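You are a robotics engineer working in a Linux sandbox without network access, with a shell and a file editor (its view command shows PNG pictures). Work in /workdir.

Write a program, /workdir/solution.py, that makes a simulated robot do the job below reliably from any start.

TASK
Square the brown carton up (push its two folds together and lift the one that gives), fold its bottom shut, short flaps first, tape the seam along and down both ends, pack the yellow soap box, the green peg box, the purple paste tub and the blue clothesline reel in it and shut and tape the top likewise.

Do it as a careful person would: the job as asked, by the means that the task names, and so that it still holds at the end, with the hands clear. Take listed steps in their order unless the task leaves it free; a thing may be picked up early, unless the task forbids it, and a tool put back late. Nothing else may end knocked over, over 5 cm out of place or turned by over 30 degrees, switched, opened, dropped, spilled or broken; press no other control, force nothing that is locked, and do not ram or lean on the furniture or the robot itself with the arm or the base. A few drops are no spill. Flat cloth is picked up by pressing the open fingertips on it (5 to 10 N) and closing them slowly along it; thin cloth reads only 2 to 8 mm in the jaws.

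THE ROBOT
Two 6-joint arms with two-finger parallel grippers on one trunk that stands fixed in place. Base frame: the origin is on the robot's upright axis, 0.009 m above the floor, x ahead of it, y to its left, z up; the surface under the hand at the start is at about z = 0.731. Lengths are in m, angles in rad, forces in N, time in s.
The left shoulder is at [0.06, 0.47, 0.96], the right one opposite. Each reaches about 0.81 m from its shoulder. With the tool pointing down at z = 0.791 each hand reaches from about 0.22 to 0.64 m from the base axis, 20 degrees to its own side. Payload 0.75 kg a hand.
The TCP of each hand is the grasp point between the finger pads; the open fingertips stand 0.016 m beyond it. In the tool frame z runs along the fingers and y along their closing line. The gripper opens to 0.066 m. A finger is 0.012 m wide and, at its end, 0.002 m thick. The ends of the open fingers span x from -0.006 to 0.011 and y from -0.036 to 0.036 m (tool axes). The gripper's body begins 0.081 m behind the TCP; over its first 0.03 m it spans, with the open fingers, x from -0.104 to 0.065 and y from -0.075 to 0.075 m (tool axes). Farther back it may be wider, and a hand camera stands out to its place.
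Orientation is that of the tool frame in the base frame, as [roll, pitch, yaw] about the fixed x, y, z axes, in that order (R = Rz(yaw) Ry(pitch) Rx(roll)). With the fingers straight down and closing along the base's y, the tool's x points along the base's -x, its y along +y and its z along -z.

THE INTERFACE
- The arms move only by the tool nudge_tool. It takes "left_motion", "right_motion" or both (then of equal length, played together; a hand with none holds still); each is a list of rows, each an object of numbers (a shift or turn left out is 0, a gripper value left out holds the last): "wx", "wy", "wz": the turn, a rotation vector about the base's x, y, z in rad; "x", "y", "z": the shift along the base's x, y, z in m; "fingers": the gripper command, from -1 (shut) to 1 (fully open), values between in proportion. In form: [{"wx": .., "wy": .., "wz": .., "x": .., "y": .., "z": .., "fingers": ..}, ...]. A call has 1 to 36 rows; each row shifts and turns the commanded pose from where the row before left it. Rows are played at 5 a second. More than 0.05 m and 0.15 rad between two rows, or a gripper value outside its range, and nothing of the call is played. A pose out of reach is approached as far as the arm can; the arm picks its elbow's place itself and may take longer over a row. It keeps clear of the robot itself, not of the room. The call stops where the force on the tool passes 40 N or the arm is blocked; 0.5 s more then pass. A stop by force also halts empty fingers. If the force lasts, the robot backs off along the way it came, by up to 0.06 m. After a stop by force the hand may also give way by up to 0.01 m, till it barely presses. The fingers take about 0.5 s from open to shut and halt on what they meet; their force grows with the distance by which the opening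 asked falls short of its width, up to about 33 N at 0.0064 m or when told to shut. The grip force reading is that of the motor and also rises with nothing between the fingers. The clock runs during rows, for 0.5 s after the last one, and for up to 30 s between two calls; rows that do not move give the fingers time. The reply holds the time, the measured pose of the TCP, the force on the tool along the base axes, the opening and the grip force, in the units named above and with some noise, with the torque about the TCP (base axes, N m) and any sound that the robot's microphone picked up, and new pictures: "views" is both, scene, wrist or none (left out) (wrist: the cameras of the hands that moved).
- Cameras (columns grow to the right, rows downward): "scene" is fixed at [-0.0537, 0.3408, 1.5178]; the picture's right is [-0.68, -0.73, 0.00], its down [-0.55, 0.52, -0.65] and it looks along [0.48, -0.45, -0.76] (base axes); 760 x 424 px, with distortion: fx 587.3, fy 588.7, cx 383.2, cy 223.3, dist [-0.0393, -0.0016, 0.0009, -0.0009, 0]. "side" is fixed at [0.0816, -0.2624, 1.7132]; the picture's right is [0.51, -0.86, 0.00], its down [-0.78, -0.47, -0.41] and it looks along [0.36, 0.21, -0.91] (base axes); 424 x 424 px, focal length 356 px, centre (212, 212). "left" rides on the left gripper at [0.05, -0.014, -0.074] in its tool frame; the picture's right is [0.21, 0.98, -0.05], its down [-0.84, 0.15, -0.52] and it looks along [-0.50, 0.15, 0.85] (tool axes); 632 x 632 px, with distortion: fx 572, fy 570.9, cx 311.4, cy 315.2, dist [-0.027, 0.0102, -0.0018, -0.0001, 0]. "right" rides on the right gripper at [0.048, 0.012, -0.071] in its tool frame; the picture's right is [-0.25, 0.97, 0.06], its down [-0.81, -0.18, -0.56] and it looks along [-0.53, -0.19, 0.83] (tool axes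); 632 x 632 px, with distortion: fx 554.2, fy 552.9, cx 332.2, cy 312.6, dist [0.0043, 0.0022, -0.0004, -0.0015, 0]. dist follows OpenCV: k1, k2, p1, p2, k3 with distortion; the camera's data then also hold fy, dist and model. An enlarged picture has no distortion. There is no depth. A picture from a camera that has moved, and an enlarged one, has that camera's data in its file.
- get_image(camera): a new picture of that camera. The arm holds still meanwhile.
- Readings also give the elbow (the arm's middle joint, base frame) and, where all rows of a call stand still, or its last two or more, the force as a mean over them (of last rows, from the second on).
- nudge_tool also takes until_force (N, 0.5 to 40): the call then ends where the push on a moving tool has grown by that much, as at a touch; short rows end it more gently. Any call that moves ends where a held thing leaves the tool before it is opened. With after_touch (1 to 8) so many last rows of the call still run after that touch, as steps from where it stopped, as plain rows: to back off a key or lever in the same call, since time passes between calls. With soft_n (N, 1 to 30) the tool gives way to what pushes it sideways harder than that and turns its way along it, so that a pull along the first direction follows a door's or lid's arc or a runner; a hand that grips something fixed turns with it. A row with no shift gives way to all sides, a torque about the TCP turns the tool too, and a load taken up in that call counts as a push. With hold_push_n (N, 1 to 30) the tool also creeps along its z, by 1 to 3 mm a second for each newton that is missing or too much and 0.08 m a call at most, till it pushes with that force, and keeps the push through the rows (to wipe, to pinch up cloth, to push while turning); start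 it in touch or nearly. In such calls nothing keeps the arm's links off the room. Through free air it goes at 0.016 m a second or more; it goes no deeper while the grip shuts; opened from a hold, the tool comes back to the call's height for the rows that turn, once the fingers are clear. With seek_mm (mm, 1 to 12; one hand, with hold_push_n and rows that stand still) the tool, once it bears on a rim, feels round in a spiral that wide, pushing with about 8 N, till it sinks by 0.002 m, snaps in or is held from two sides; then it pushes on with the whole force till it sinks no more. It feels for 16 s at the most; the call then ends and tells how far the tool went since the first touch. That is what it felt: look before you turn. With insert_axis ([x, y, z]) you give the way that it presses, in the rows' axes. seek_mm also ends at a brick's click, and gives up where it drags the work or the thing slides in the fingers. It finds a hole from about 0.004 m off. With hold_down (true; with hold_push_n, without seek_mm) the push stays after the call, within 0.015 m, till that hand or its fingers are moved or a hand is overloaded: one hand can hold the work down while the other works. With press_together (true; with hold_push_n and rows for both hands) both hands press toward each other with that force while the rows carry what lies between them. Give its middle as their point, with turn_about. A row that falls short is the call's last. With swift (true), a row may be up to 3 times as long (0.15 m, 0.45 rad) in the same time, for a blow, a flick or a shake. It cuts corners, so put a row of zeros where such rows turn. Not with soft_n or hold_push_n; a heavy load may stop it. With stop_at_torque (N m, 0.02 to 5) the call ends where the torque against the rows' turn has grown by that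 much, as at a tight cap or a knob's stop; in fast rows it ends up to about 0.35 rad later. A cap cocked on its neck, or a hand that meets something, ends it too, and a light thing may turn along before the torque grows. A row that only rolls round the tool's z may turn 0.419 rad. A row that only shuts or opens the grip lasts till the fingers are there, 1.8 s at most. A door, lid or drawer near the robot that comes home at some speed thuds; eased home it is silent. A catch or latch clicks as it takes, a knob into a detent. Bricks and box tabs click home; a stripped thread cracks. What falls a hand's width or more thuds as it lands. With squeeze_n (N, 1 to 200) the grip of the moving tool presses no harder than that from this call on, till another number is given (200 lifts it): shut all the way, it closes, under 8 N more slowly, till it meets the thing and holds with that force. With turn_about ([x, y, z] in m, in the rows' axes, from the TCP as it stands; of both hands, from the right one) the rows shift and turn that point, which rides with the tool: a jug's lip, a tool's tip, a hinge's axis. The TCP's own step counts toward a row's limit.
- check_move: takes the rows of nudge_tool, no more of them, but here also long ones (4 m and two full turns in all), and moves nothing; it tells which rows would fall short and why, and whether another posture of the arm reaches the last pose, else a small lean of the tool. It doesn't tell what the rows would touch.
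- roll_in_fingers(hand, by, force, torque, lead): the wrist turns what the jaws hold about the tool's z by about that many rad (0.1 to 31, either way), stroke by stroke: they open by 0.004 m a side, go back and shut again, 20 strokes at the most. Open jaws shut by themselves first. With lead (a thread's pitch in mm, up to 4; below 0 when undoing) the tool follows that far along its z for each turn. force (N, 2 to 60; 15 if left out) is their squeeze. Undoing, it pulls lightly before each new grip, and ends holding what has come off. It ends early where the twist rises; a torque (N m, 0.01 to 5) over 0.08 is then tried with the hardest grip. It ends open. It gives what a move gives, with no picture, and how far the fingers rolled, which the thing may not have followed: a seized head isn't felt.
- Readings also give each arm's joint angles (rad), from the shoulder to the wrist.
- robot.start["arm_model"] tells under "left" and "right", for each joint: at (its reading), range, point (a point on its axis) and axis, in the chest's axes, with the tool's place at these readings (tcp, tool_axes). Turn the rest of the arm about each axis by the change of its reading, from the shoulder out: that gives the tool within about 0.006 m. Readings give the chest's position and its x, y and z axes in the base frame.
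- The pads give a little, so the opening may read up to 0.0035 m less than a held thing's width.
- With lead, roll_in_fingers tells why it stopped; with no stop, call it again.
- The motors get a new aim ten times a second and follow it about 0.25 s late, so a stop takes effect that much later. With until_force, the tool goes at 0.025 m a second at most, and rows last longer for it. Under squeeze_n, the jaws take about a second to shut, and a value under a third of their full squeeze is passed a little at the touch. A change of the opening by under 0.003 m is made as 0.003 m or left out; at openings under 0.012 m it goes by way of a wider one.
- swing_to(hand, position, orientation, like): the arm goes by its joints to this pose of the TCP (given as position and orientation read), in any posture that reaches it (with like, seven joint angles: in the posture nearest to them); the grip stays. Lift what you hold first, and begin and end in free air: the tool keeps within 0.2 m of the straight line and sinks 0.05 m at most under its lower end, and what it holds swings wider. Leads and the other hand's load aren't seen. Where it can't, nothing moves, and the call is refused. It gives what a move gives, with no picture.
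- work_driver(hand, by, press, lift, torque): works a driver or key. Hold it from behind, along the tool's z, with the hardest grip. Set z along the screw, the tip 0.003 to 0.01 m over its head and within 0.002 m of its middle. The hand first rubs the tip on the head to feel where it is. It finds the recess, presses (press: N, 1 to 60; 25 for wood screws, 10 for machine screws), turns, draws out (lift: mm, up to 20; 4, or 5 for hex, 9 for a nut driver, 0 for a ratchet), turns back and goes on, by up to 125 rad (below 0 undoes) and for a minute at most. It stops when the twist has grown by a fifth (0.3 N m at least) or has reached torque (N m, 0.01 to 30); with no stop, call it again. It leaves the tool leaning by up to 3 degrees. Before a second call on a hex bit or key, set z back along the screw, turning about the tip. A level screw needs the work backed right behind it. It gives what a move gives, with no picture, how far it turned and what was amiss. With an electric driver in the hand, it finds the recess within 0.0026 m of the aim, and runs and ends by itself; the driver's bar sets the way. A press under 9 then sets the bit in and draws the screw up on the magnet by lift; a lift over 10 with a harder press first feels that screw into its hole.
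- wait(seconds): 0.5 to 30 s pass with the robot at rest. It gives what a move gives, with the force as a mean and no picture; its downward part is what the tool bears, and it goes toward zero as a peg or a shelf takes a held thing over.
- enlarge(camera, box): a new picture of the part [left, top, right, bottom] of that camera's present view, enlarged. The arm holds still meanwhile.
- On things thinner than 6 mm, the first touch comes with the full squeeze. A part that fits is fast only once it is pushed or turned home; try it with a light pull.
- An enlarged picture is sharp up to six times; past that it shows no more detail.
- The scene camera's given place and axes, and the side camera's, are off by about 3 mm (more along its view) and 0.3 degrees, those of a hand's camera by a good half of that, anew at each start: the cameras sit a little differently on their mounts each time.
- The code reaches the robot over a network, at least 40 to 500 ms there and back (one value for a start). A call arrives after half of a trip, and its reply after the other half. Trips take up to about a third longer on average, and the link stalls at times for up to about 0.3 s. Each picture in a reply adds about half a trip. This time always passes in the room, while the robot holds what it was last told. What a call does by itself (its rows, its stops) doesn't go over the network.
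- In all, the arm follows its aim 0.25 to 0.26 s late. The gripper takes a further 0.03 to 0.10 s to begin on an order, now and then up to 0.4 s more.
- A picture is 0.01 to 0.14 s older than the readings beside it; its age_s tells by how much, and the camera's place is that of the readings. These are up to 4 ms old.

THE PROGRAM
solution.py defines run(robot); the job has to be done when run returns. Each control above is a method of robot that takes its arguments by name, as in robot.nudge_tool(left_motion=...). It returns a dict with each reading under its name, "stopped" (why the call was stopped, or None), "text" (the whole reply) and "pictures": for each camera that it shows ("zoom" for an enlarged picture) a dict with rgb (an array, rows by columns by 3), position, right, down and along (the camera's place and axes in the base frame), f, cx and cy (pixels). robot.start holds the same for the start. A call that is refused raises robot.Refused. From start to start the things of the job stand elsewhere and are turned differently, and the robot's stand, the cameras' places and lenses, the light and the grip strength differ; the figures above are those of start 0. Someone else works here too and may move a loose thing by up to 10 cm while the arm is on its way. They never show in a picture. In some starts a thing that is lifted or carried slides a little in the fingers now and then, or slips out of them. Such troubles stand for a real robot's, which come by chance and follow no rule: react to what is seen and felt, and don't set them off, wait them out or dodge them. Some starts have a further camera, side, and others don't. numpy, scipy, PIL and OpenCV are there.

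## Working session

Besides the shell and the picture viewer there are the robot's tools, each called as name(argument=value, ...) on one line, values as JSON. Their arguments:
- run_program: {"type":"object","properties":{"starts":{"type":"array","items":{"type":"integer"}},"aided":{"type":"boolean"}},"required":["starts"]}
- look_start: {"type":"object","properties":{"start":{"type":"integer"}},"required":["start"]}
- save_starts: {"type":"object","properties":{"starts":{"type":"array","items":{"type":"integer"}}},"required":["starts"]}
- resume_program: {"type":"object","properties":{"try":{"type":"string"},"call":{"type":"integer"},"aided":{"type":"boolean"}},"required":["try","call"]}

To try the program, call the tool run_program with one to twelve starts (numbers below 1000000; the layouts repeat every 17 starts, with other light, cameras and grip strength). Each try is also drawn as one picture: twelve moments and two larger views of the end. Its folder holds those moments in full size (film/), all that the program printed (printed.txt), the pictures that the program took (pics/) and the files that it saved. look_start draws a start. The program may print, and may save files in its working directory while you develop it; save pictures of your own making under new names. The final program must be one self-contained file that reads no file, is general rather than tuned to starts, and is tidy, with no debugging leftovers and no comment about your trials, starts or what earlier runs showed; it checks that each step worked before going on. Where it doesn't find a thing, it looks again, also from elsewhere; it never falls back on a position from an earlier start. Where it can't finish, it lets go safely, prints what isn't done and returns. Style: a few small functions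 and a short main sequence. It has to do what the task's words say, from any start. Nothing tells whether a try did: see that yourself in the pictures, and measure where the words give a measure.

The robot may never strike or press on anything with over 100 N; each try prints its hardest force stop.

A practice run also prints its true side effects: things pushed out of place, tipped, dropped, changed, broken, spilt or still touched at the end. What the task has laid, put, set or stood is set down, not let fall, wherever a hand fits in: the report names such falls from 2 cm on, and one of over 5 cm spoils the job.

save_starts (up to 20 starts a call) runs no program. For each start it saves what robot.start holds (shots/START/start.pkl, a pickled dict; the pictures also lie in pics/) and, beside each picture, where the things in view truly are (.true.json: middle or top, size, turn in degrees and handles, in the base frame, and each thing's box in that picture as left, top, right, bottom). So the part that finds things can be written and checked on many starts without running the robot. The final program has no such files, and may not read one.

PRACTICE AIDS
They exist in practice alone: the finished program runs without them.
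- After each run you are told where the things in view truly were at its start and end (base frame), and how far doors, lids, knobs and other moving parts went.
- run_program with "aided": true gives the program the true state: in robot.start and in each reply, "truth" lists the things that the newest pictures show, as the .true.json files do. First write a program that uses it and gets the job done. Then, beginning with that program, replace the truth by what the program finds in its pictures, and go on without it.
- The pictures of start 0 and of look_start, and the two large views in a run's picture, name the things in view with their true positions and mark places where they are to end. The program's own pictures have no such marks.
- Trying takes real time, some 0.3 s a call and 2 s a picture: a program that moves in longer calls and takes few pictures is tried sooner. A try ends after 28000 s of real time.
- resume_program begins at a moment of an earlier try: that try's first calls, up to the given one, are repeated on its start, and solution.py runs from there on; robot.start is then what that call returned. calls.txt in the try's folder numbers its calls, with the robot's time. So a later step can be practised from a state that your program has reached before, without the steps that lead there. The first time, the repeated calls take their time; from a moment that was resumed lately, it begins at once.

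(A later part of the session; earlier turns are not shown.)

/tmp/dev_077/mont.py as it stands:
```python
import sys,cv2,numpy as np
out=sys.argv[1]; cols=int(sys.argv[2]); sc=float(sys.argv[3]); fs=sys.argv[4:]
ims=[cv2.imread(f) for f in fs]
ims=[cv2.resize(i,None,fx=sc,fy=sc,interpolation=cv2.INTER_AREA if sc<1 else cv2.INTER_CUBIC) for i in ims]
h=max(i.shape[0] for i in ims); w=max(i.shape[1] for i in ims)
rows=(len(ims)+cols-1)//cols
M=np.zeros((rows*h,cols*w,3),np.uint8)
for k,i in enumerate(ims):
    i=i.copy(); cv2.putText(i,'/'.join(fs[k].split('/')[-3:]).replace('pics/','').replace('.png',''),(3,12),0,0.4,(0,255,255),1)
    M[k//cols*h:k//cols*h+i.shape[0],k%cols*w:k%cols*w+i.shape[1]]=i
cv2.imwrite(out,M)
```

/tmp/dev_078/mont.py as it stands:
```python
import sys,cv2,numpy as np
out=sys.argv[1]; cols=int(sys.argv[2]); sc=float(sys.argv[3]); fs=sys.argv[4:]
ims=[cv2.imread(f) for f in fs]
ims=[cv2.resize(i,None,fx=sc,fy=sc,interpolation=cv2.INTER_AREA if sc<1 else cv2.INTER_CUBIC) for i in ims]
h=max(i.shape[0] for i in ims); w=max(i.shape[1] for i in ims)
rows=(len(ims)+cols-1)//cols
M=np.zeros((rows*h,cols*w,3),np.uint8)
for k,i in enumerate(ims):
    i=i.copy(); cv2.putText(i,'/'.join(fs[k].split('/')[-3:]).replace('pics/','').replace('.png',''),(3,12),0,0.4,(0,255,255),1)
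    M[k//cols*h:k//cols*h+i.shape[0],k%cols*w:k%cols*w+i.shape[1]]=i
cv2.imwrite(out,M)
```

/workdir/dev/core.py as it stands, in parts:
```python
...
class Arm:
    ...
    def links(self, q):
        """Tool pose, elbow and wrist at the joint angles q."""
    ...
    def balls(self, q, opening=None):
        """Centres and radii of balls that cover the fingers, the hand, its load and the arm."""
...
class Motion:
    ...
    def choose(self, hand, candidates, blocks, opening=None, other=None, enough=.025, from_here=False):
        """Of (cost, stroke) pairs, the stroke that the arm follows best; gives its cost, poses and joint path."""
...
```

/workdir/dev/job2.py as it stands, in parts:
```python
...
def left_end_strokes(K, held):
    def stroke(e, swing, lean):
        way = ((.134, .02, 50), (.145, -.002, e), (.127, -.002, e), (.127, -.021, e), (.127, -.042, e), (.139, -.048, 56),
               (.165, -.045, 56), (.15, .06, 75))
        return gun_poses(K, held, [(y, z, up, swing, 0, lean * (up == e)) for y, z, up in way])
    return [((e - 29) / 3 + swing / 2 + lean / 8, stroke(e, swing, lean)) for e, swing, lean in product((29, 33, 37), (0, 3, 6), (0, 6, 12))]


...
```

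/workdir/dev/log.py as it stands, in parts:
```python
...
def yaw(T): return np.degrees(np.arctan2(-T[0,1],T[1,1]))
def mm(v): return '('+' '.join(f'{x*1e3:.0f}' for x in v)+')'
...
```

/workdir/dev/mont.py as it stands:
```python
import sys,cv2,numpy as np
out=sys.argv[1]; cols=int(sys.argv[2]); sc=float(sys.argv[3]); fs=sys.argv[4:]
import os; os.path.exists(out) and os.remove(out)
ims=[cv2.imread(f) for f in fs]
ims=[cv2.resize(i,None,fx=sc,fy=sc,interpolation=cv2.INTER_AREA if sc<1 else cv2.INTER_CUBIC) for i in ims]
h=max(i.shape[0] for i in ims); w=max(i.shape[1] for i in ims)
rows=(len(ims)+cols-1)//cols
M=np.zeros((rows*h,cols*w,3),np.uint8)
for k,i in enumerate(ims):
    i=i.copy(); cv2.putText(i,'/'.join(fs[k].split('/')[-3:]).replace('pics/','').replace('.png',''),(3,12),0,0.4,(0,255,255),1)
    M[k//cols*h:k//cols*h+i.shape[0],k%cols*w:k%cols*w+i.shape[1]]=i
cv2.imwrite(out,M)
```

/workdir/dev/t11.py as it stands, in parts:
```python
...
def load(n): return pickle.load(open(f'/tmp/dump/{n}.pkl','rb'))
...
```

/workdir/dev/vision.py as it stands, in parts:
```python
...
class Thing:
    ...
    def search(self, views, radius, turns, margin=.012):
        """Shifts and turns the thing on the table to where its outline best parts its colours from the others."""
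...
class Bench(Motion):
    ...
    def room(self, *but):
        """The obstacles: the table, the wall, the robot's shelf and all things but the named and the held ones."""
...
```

View /tmp/m.jpg

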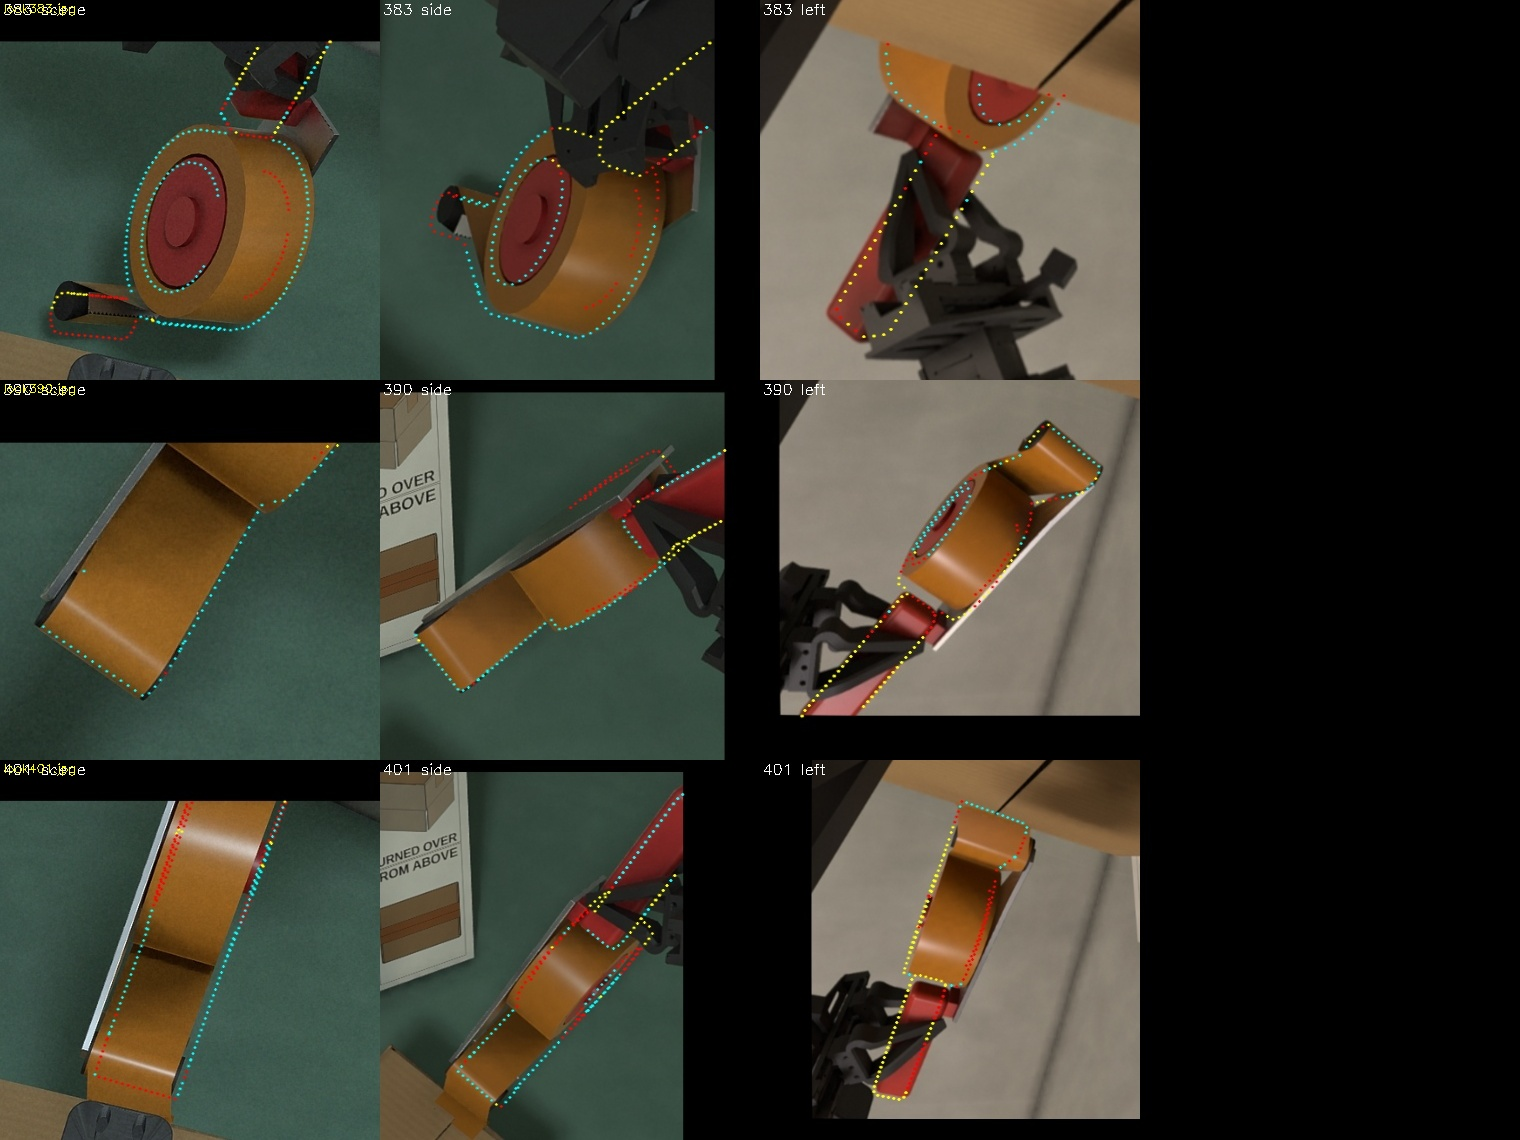

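```bash
cd /workdir/runs; for s in 20 23 24; do echo "--- $s"; grep -B1 -h "tint" 088_start$s/log.txt | grep look | awk '{print $1}' | tr '\n' ' '; done; echo; ../dev/l 088_start23 300 396; ../dev/l 088_start20 850 950;  ../dev/l 088_start24 765 866
```

```text
--- 20
400 945 --- 23
391 514 --- 24
331 861 982 1101 
304 held(46 -2 -5)a48 w22 gun q0.59 (409 -528)-5 err (-4 -3 8)(-55 13 -8)
311 held(44 2 -7)a33 w22 gun q0.43 (414 -493)-161 err (-14 -4 0)(39 16 20)
+3.0 +2.5 +2.0    318 roller (-1 -107 3) true (-43 -134 -12)
323 held(42 1 -3)a30 w22 gun q0.53 (436 -487)-164 err (4 -3 4)(0 -2 5)
r . r . r . r .    330 roller (0 -32 14) true (-3 -19 12)
r . r . r . r .    337 roller (3 66 17) true (-6 85 14)
340 carton q0.98 (355 -237)16 err (0 -4 0) r(0 0 -1) 0/-2 89/90 90/90 89/90 93/95
344 held(39 -1 -9)a28 w22 gun q0.66 (337 -191)-165 err (1 -2 2)(-1 -6 4)
r . r .    353 roller (-16 131 14) true (-14 131 7)
r . r +3.0 +4.0    362 roller (0 124 -44) true (3 140 -66)
[367] snap    371 held(39 0 -9)a30 w23 gun q0.32 (308 -66)-167 err (0 0 3)(0 -5 7)
376 held(48 -2 -5)a49 w22 gun q0.67 (428 -570)-16 err (-12 5 11)(-21 13 9)
391 carton q0.95 (355 -238)17 err (0 -5 0) r(0 0 0) -1/-2 89/90 90/90 88/90 93/94
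tint 61 60 60 60 59 60 59 58 61 62 64 62 61 57 59 59 58 59 61 1 0 0 62 61 62
!! 395 the tape has a gap ['tape_bottom:378', 'tape:282', 'check_tape:269']
place gun [ 350. -568.] -49 1.8 [0.  0.5 1. ]
854 held(45 -1 -12)a36 w22 gun q0.55 (494 -642)47 err (0 3 -3)(12 -2 -2)
863 held(44 0 -4)a34 w22 gun q0.52 (444 -497)-167 err (12 2 3)(1 1 -3)
r +3.0 +2.5 +2.0    870 roller (-3 -107 2) true (-2 -138 -15)
875 held(41 -1 -6)a38 w22 gun q0.59 (457 -496)-164 err (10 2 -1)(0 3 -2)
[878] snap, rip . r . r . r .    882 roller (-1 -32 11) true (-4 -22 16)
r +3.0 r +2.5 r +2.0 r +1.5    891 roller (3 67 13) true (-7 81 16)
894 carton q0.98 (396 -238)14 err (3 1 -2) r(0 0 0) 2/2 87/90 90/90 89/90 95/94
898 held(41 2 -11)a37 w22 gun q0.38 (380 -187)-167 err (3 4 -1)(2 0 -2)
r r . .    907 roller (-11 134 7) true (-11 132 10)
+4.5 +4.0 +3.5    916 roller (1 107 -36) true (-39 141 -62)
[917] snap    924 held(38 1 -10)a40 w23 gun q0.35 (352 -71)-167 err (5 4 -3)(6 0 1)
928 held(44 -1 -9)a39 w22 gun q0.57 (507 -524)73 err (-4 -11 1)(5 19 14)
945 carton q0.95 (396 -239)14 err (4 0 -2) r(0 0 0) 2/2 88/90 90/90 89/90 95/94
tint 49 49 49 49 49 50 50 51 50 50 50 51 50 49 48 46 46 45 43 2 1 9 0 0 2
!! 949 the tape has a gap ['tape_top:382', 'tape:282', 'check_tape:269']
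769 gun q0.70 (354 -761)39 err (2 -1 -2)(3 -2 -2)
779 held(50 0 -6)a32 w22 gun q0.68 (460 -674)37 err (0 -5 -4)(-1 -4 -4)
787 held(47 2 -4)a32 w22 gun q0.71 (435 -501)-167 err (2 -4 -3)(0 -4 -1)
r . r . r .    792 roller (-1 -120 -1) true (1 -132 -9)
796 held(44 0 -7)a34 w22 gun q0.67 (449 -504)-170 err (-1 -6 -4)(-1 -5 -5)
r . r . r . r .    803 roller (1 -32 11) true (-1 -24 14)
r . r . r . r .    810 roller (1 66 11) true (-1 76 14)
813 carton q0.98 (400 -242)11 err (0 -5 -1) r(0 0 0) 2/2 85/90 90/90 90/90 95/92
816 held(45 1 -9)a33 w22 gun q0.74 (389 -189)-169 err (0 -3 -1)(-2 -3 -2)
r . r .    825 roller (-7 129 10) true (-5 131 12)
+4.5 +4.0 +3.5    834 roller (1 112 -38) true (-34 143 -56)
[835] snap    842 held(47 0 -9)a28 w23 gun q0.75 (369 -68)-170 err (-1 -2 1)(-5 -4 0)
845 held(45 1 -7)a35 w22 gun q0.88 (544 -573)66 err (-1 -4 -3)(-1 -3 -3)
861 carton q0.97 (399 -243)11 err (-2 -5 -1) r(0 0 -1) 3/2 90/90 90/90 86/90 95/92
tint 46 46 48 48 47 46 49 47 47 48 47 46 48 45 45 44 45 46 44 50 49 51 0 0 30
!! 865 the tape has a gap ['tape_top:382', 'tape:282', 'check_tape:269']
```

```bash
cd /workdir/runs/; python3 ../dev/mont.py /tmp/m.jpg 1 1 088_start17/look468.jpg 088_start20/look945.jpg 088_start24/look861.jpg
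```

```text
(no output)
```

View /tmp/m.jpg

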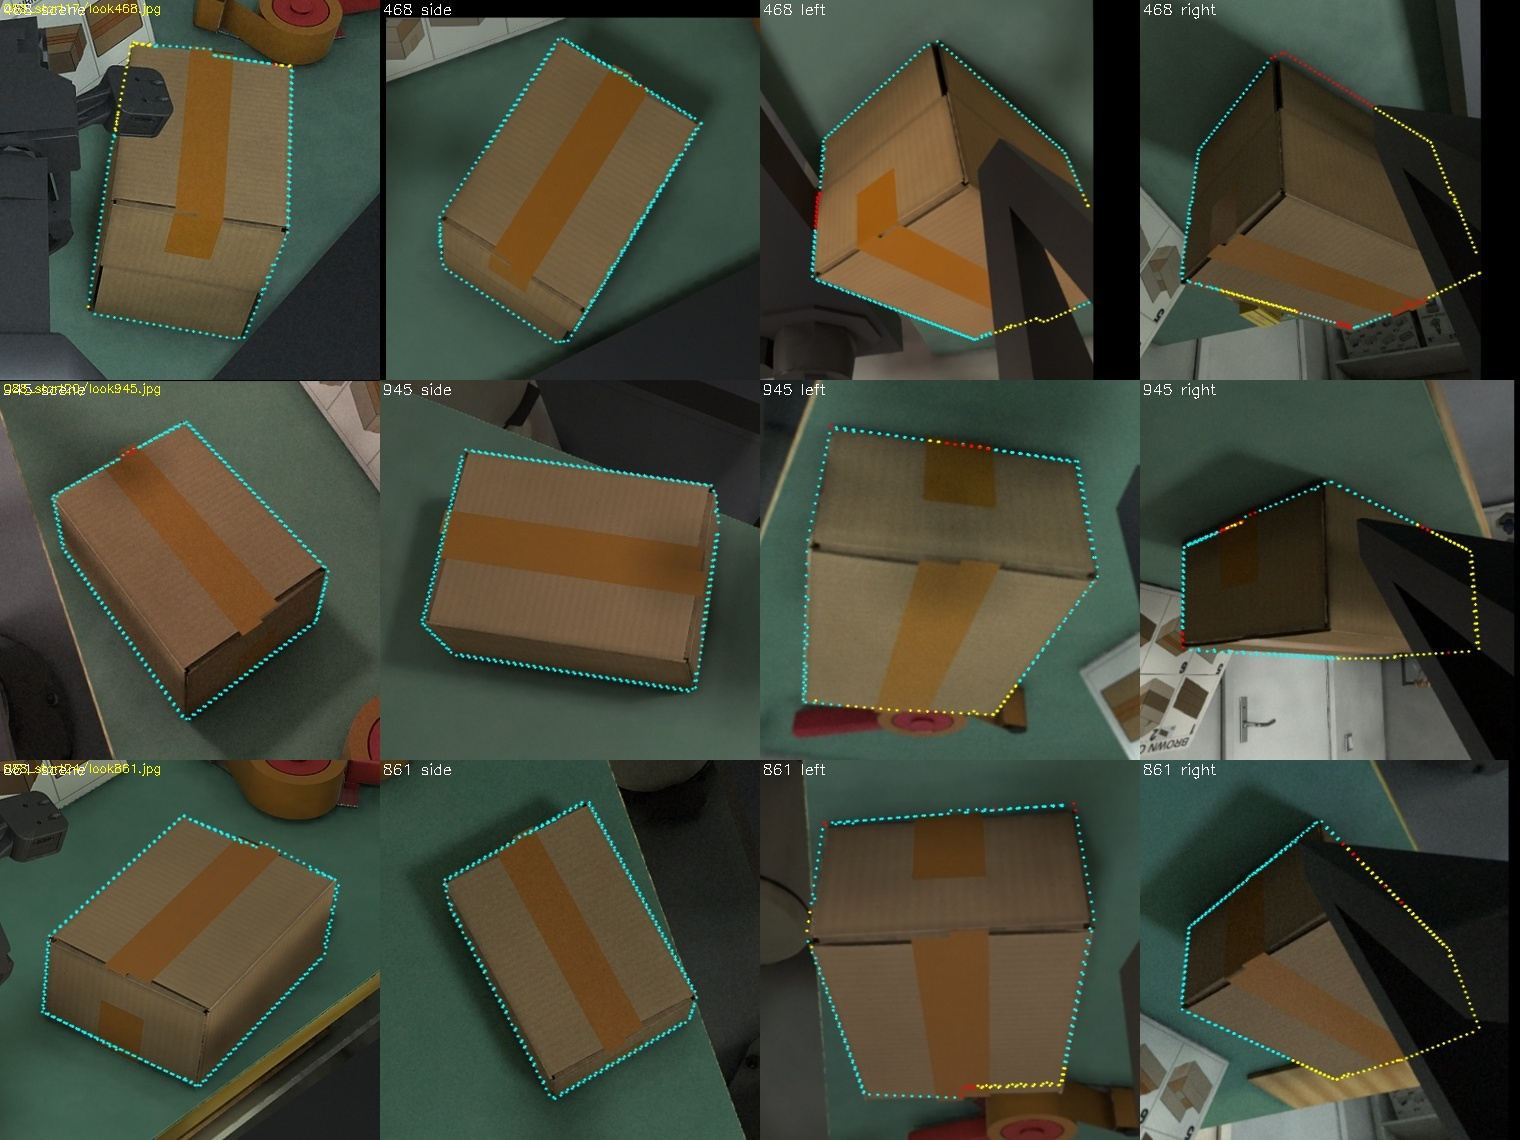

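```bash
cd /workdir/dev; cat t11.py | head -20; cat > t20.py <<'E'
import sys,glob,re
from log import *
from job3 import *
for run in sorted(glob.glob('/workdir/runs/088*')):
    L=open(run+'/log.txt').read().split('\n')
    for i,l in enumerate(L):
        if 'held' in l and 'gun' in l and 'look carton' in L[i-1] and 'roller' in L[i-2]:
            n=int(re.search(r'(\d+) held',l)[1]); b,gun,views=pickle.load(open(f'/tmp/dump/{os.path.basename(run)}_{n}.pkl','rb'))
            K=b.things['carton'].T; c=left_end_strokes(K,b.H); P=list(product((29,33,37),(0,3,6),(0,6,12)))
            cost,s,path=b.choose('right',c,b.room('carton'),enough=.01,from_here=True); k=[j for j,x in enumerate(c) if x[1] is s][0]
            arm=b.arms['right']
            print(run[-2:],n,mm(K[:3,3]),round(yaw(K)),round(b.things['carton'].form[0]),re.search(r'held\S+ \S+ \S+',l)[0],P[k],round(cost,1),'r',norm(arm.links(path)[2]-arm.shoulder,axis=1).max().round(3),'gap',gap(arm.balls(path),b.room('carton')).min().round(3),'|',L[i+1].split('true')[-1],re.sub(r'\[\d+\] rip','r',L[i+2]).replace('  ',''))
E
python3 t20.py
```

```text
from log import *
from job3 import *
def info(b,h,c,w,but=('carton',),e=.003):
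    r,st,path=b.choose(h,c,b.room(*but),w,None,e); a=b.arms[h]
    return f"{r:5.1f}"+(f"#{[i for i,x in enumerate(c) if x[1] is st][0]:<2} r{norm(a.links(path)[2]-a.shoulder,axis=1).max():.3f} q5 {np.abs(path[:,4]).min():.2f}-{np.abs(path[:,4]).max():.2f}" if st else ' '*24)
def load(n): return pickle.load(open(f'/tmp/dump/{n}.pkl','rb'))
if __name__=='__main__':
  b,g,v=load('082_start20_822'); K=b.things['carton'].T
  print(info(b,'right',left_end_strokes(K,g.grip),.022), deg(rotvec(g.grip[:3,:3]@gun_grip(41)[:3,:3].T)))
  for x,y,a in((.39,-.21,15),(.39,-.21,20),(.39,-.21,25),(.36,-.21,20),(.36,-.24,15),(.36,-.24,20),(.33,-.21,25),(.39,-.24,20)):
    K=pose((x,y,K[2,3]),rot(Z,a)); print(x,y,a,*[info(b,'right',left_end_strokes(K,gun_grip(al)),.022) for al in(25,35,52)])
17 424 (318 -216 918) 21 -2 held(43 4 -7)a32 (29, 0, 0) 0.0 r 0.572 gap 0.045 |  (-7 140 2) r +0.0 r +3.0 +4.0442 roller (2 112 -42) true (-9 126 -62)
17 549 (340 -221 918) 30 -2 held(45 -3 -9)a32 (29, 0, 0) 0.0 r 0.523 gap 0.045 |  (-4 107 14) +4.5 r +4.0 +3.5567 roller (4 99 -27) true (-10 73 13)
20 352 (373 -235 920) 19 -2 held(39 0 -6)a33 (29, 0, 0) 0.0 r 0.573 gap 0.045 |  (-13 125 14) r +3.0 r +4.0 +3.5370 roller (0 114 -43) true (-6 135 -65)
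20 898 (396 -238 836) 14 2 held(41 2 -11)a37 (29, 0, 6) 1.2 r 0.585 gap 0.018 |  (-11 132 10) +4.5 +4.0 +3.5916 roller (1 107 -36) true (-39 141 -62)
21 475 (393 -143 925) 31 -2 held(44 -3 -5)a38 (29, 0, 12) 2.3 r 0.588 gap 0.045 |  (2 122 9) r +0.0 r +3.0 +4.0493 roller (-1 114 -44) true (-16 135 -72)
21 1144 (426 -185 841) 23 1 held(42 -2 -7)a39 (33, 0, 6) 2.8 r 0.584 gap 0.008 |  (3 121 10) r +0.0 r +3.0 [1160] snap, rip +2.51161 roller (0 115 -42) true (-20 133 -63)
22 353 (357 -239 932) 17 -2 held(39 -1 -5)a29 (29, 0, 0) 0.0 r 0.566 gap 0.045 |  (-6 129 5) r +0.0 r +0.0 +4.5371 roller (-1 120 -43) true (-8 132 -60)
22 884 (388 -238 848) 13 1 held(40 -2 -12)a33 (29, 0, 6) 1.1 r 0.583 gap 0.02 |  (-11 129 4) r +0.0 r +0.0 [898] snap, rip +0.0899 roller (2 121 -40) true (-18 136 -66)
23 344 (355 -237 926) 16 0 held(39 -1 -9)a28 (29, 0, 0) 0.0 r 0.573 gap 0.045 |  (-14 131 7) r +0.0 r +3.0 +4.0362 roller (-0 124 -44) true (3 140 -66)
23 470 (355 -237 926) 16 0 held(43 -2 -5)a33 (29, 0, 0) 0.3 r 0.583 gap 0.045 |  (-2 121 14) r +0.0 r +0.0 r +0.0485 roller (-0 126 -39) true (-4 138 -45)
24 289 (389 -244 934) 19 -3 held(45 1 -8)a32 (29, 0, 0) 0.0 r 0.563 gap 0.045 |  (-5 136 7) r +0.0 r +0.0 r +0.0304 roller (0 125 -39) true (-5 138 -48)
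24 816 (400 -242 852) 11 2 held(45 1 -9)a33 (29, 0, 6) 1.1 r 0.583 gap 0.012 |  (-5 131 12) +4.5 +4.0 +3.5834 roller (1 112 -38) true (-34 143 -56)
24 937 (400 -243 851) 11 2 held(46 1 -8)a33 (29, 0, 6) 1.0 r 0.583 gap 0.011 |  (-9 136 8) +4.5 +4.0 +3.5955 roller (0 111 -38) true (-41 142 -59)
24 1059 (400 -243 850) 11 2 held(46 -0 -4)a36 (33, 0, 6) 2.1 r 0.581 gap 0.011 |  (-11 133 10) r +0.0 r +0.0 [1073] snap, rip +0.01074 roller (0 125 -40) true (-14 141 -64)
25 333 (350 -225 929) 16 -2 held(44 -3 -10)a33 (29, 0, 6) 1.2 r 0.585 gap 0.045 |  (-6 125 10) [345] snap, rip +0.0 r +3.0 +4.0351 roller (-0 119 -43) true (-15 135 -63)
25 858 (393 -226 845) 16 2 held(45 -3 -12)a34 (29, 0, 6) 1.8 r 0.583 gap 0.006 |  (-14 130 2) r +0.0 r +1.5 [873] snap, rip +1.0874 roller (1 119 -39) true (-20 138 -65)
```

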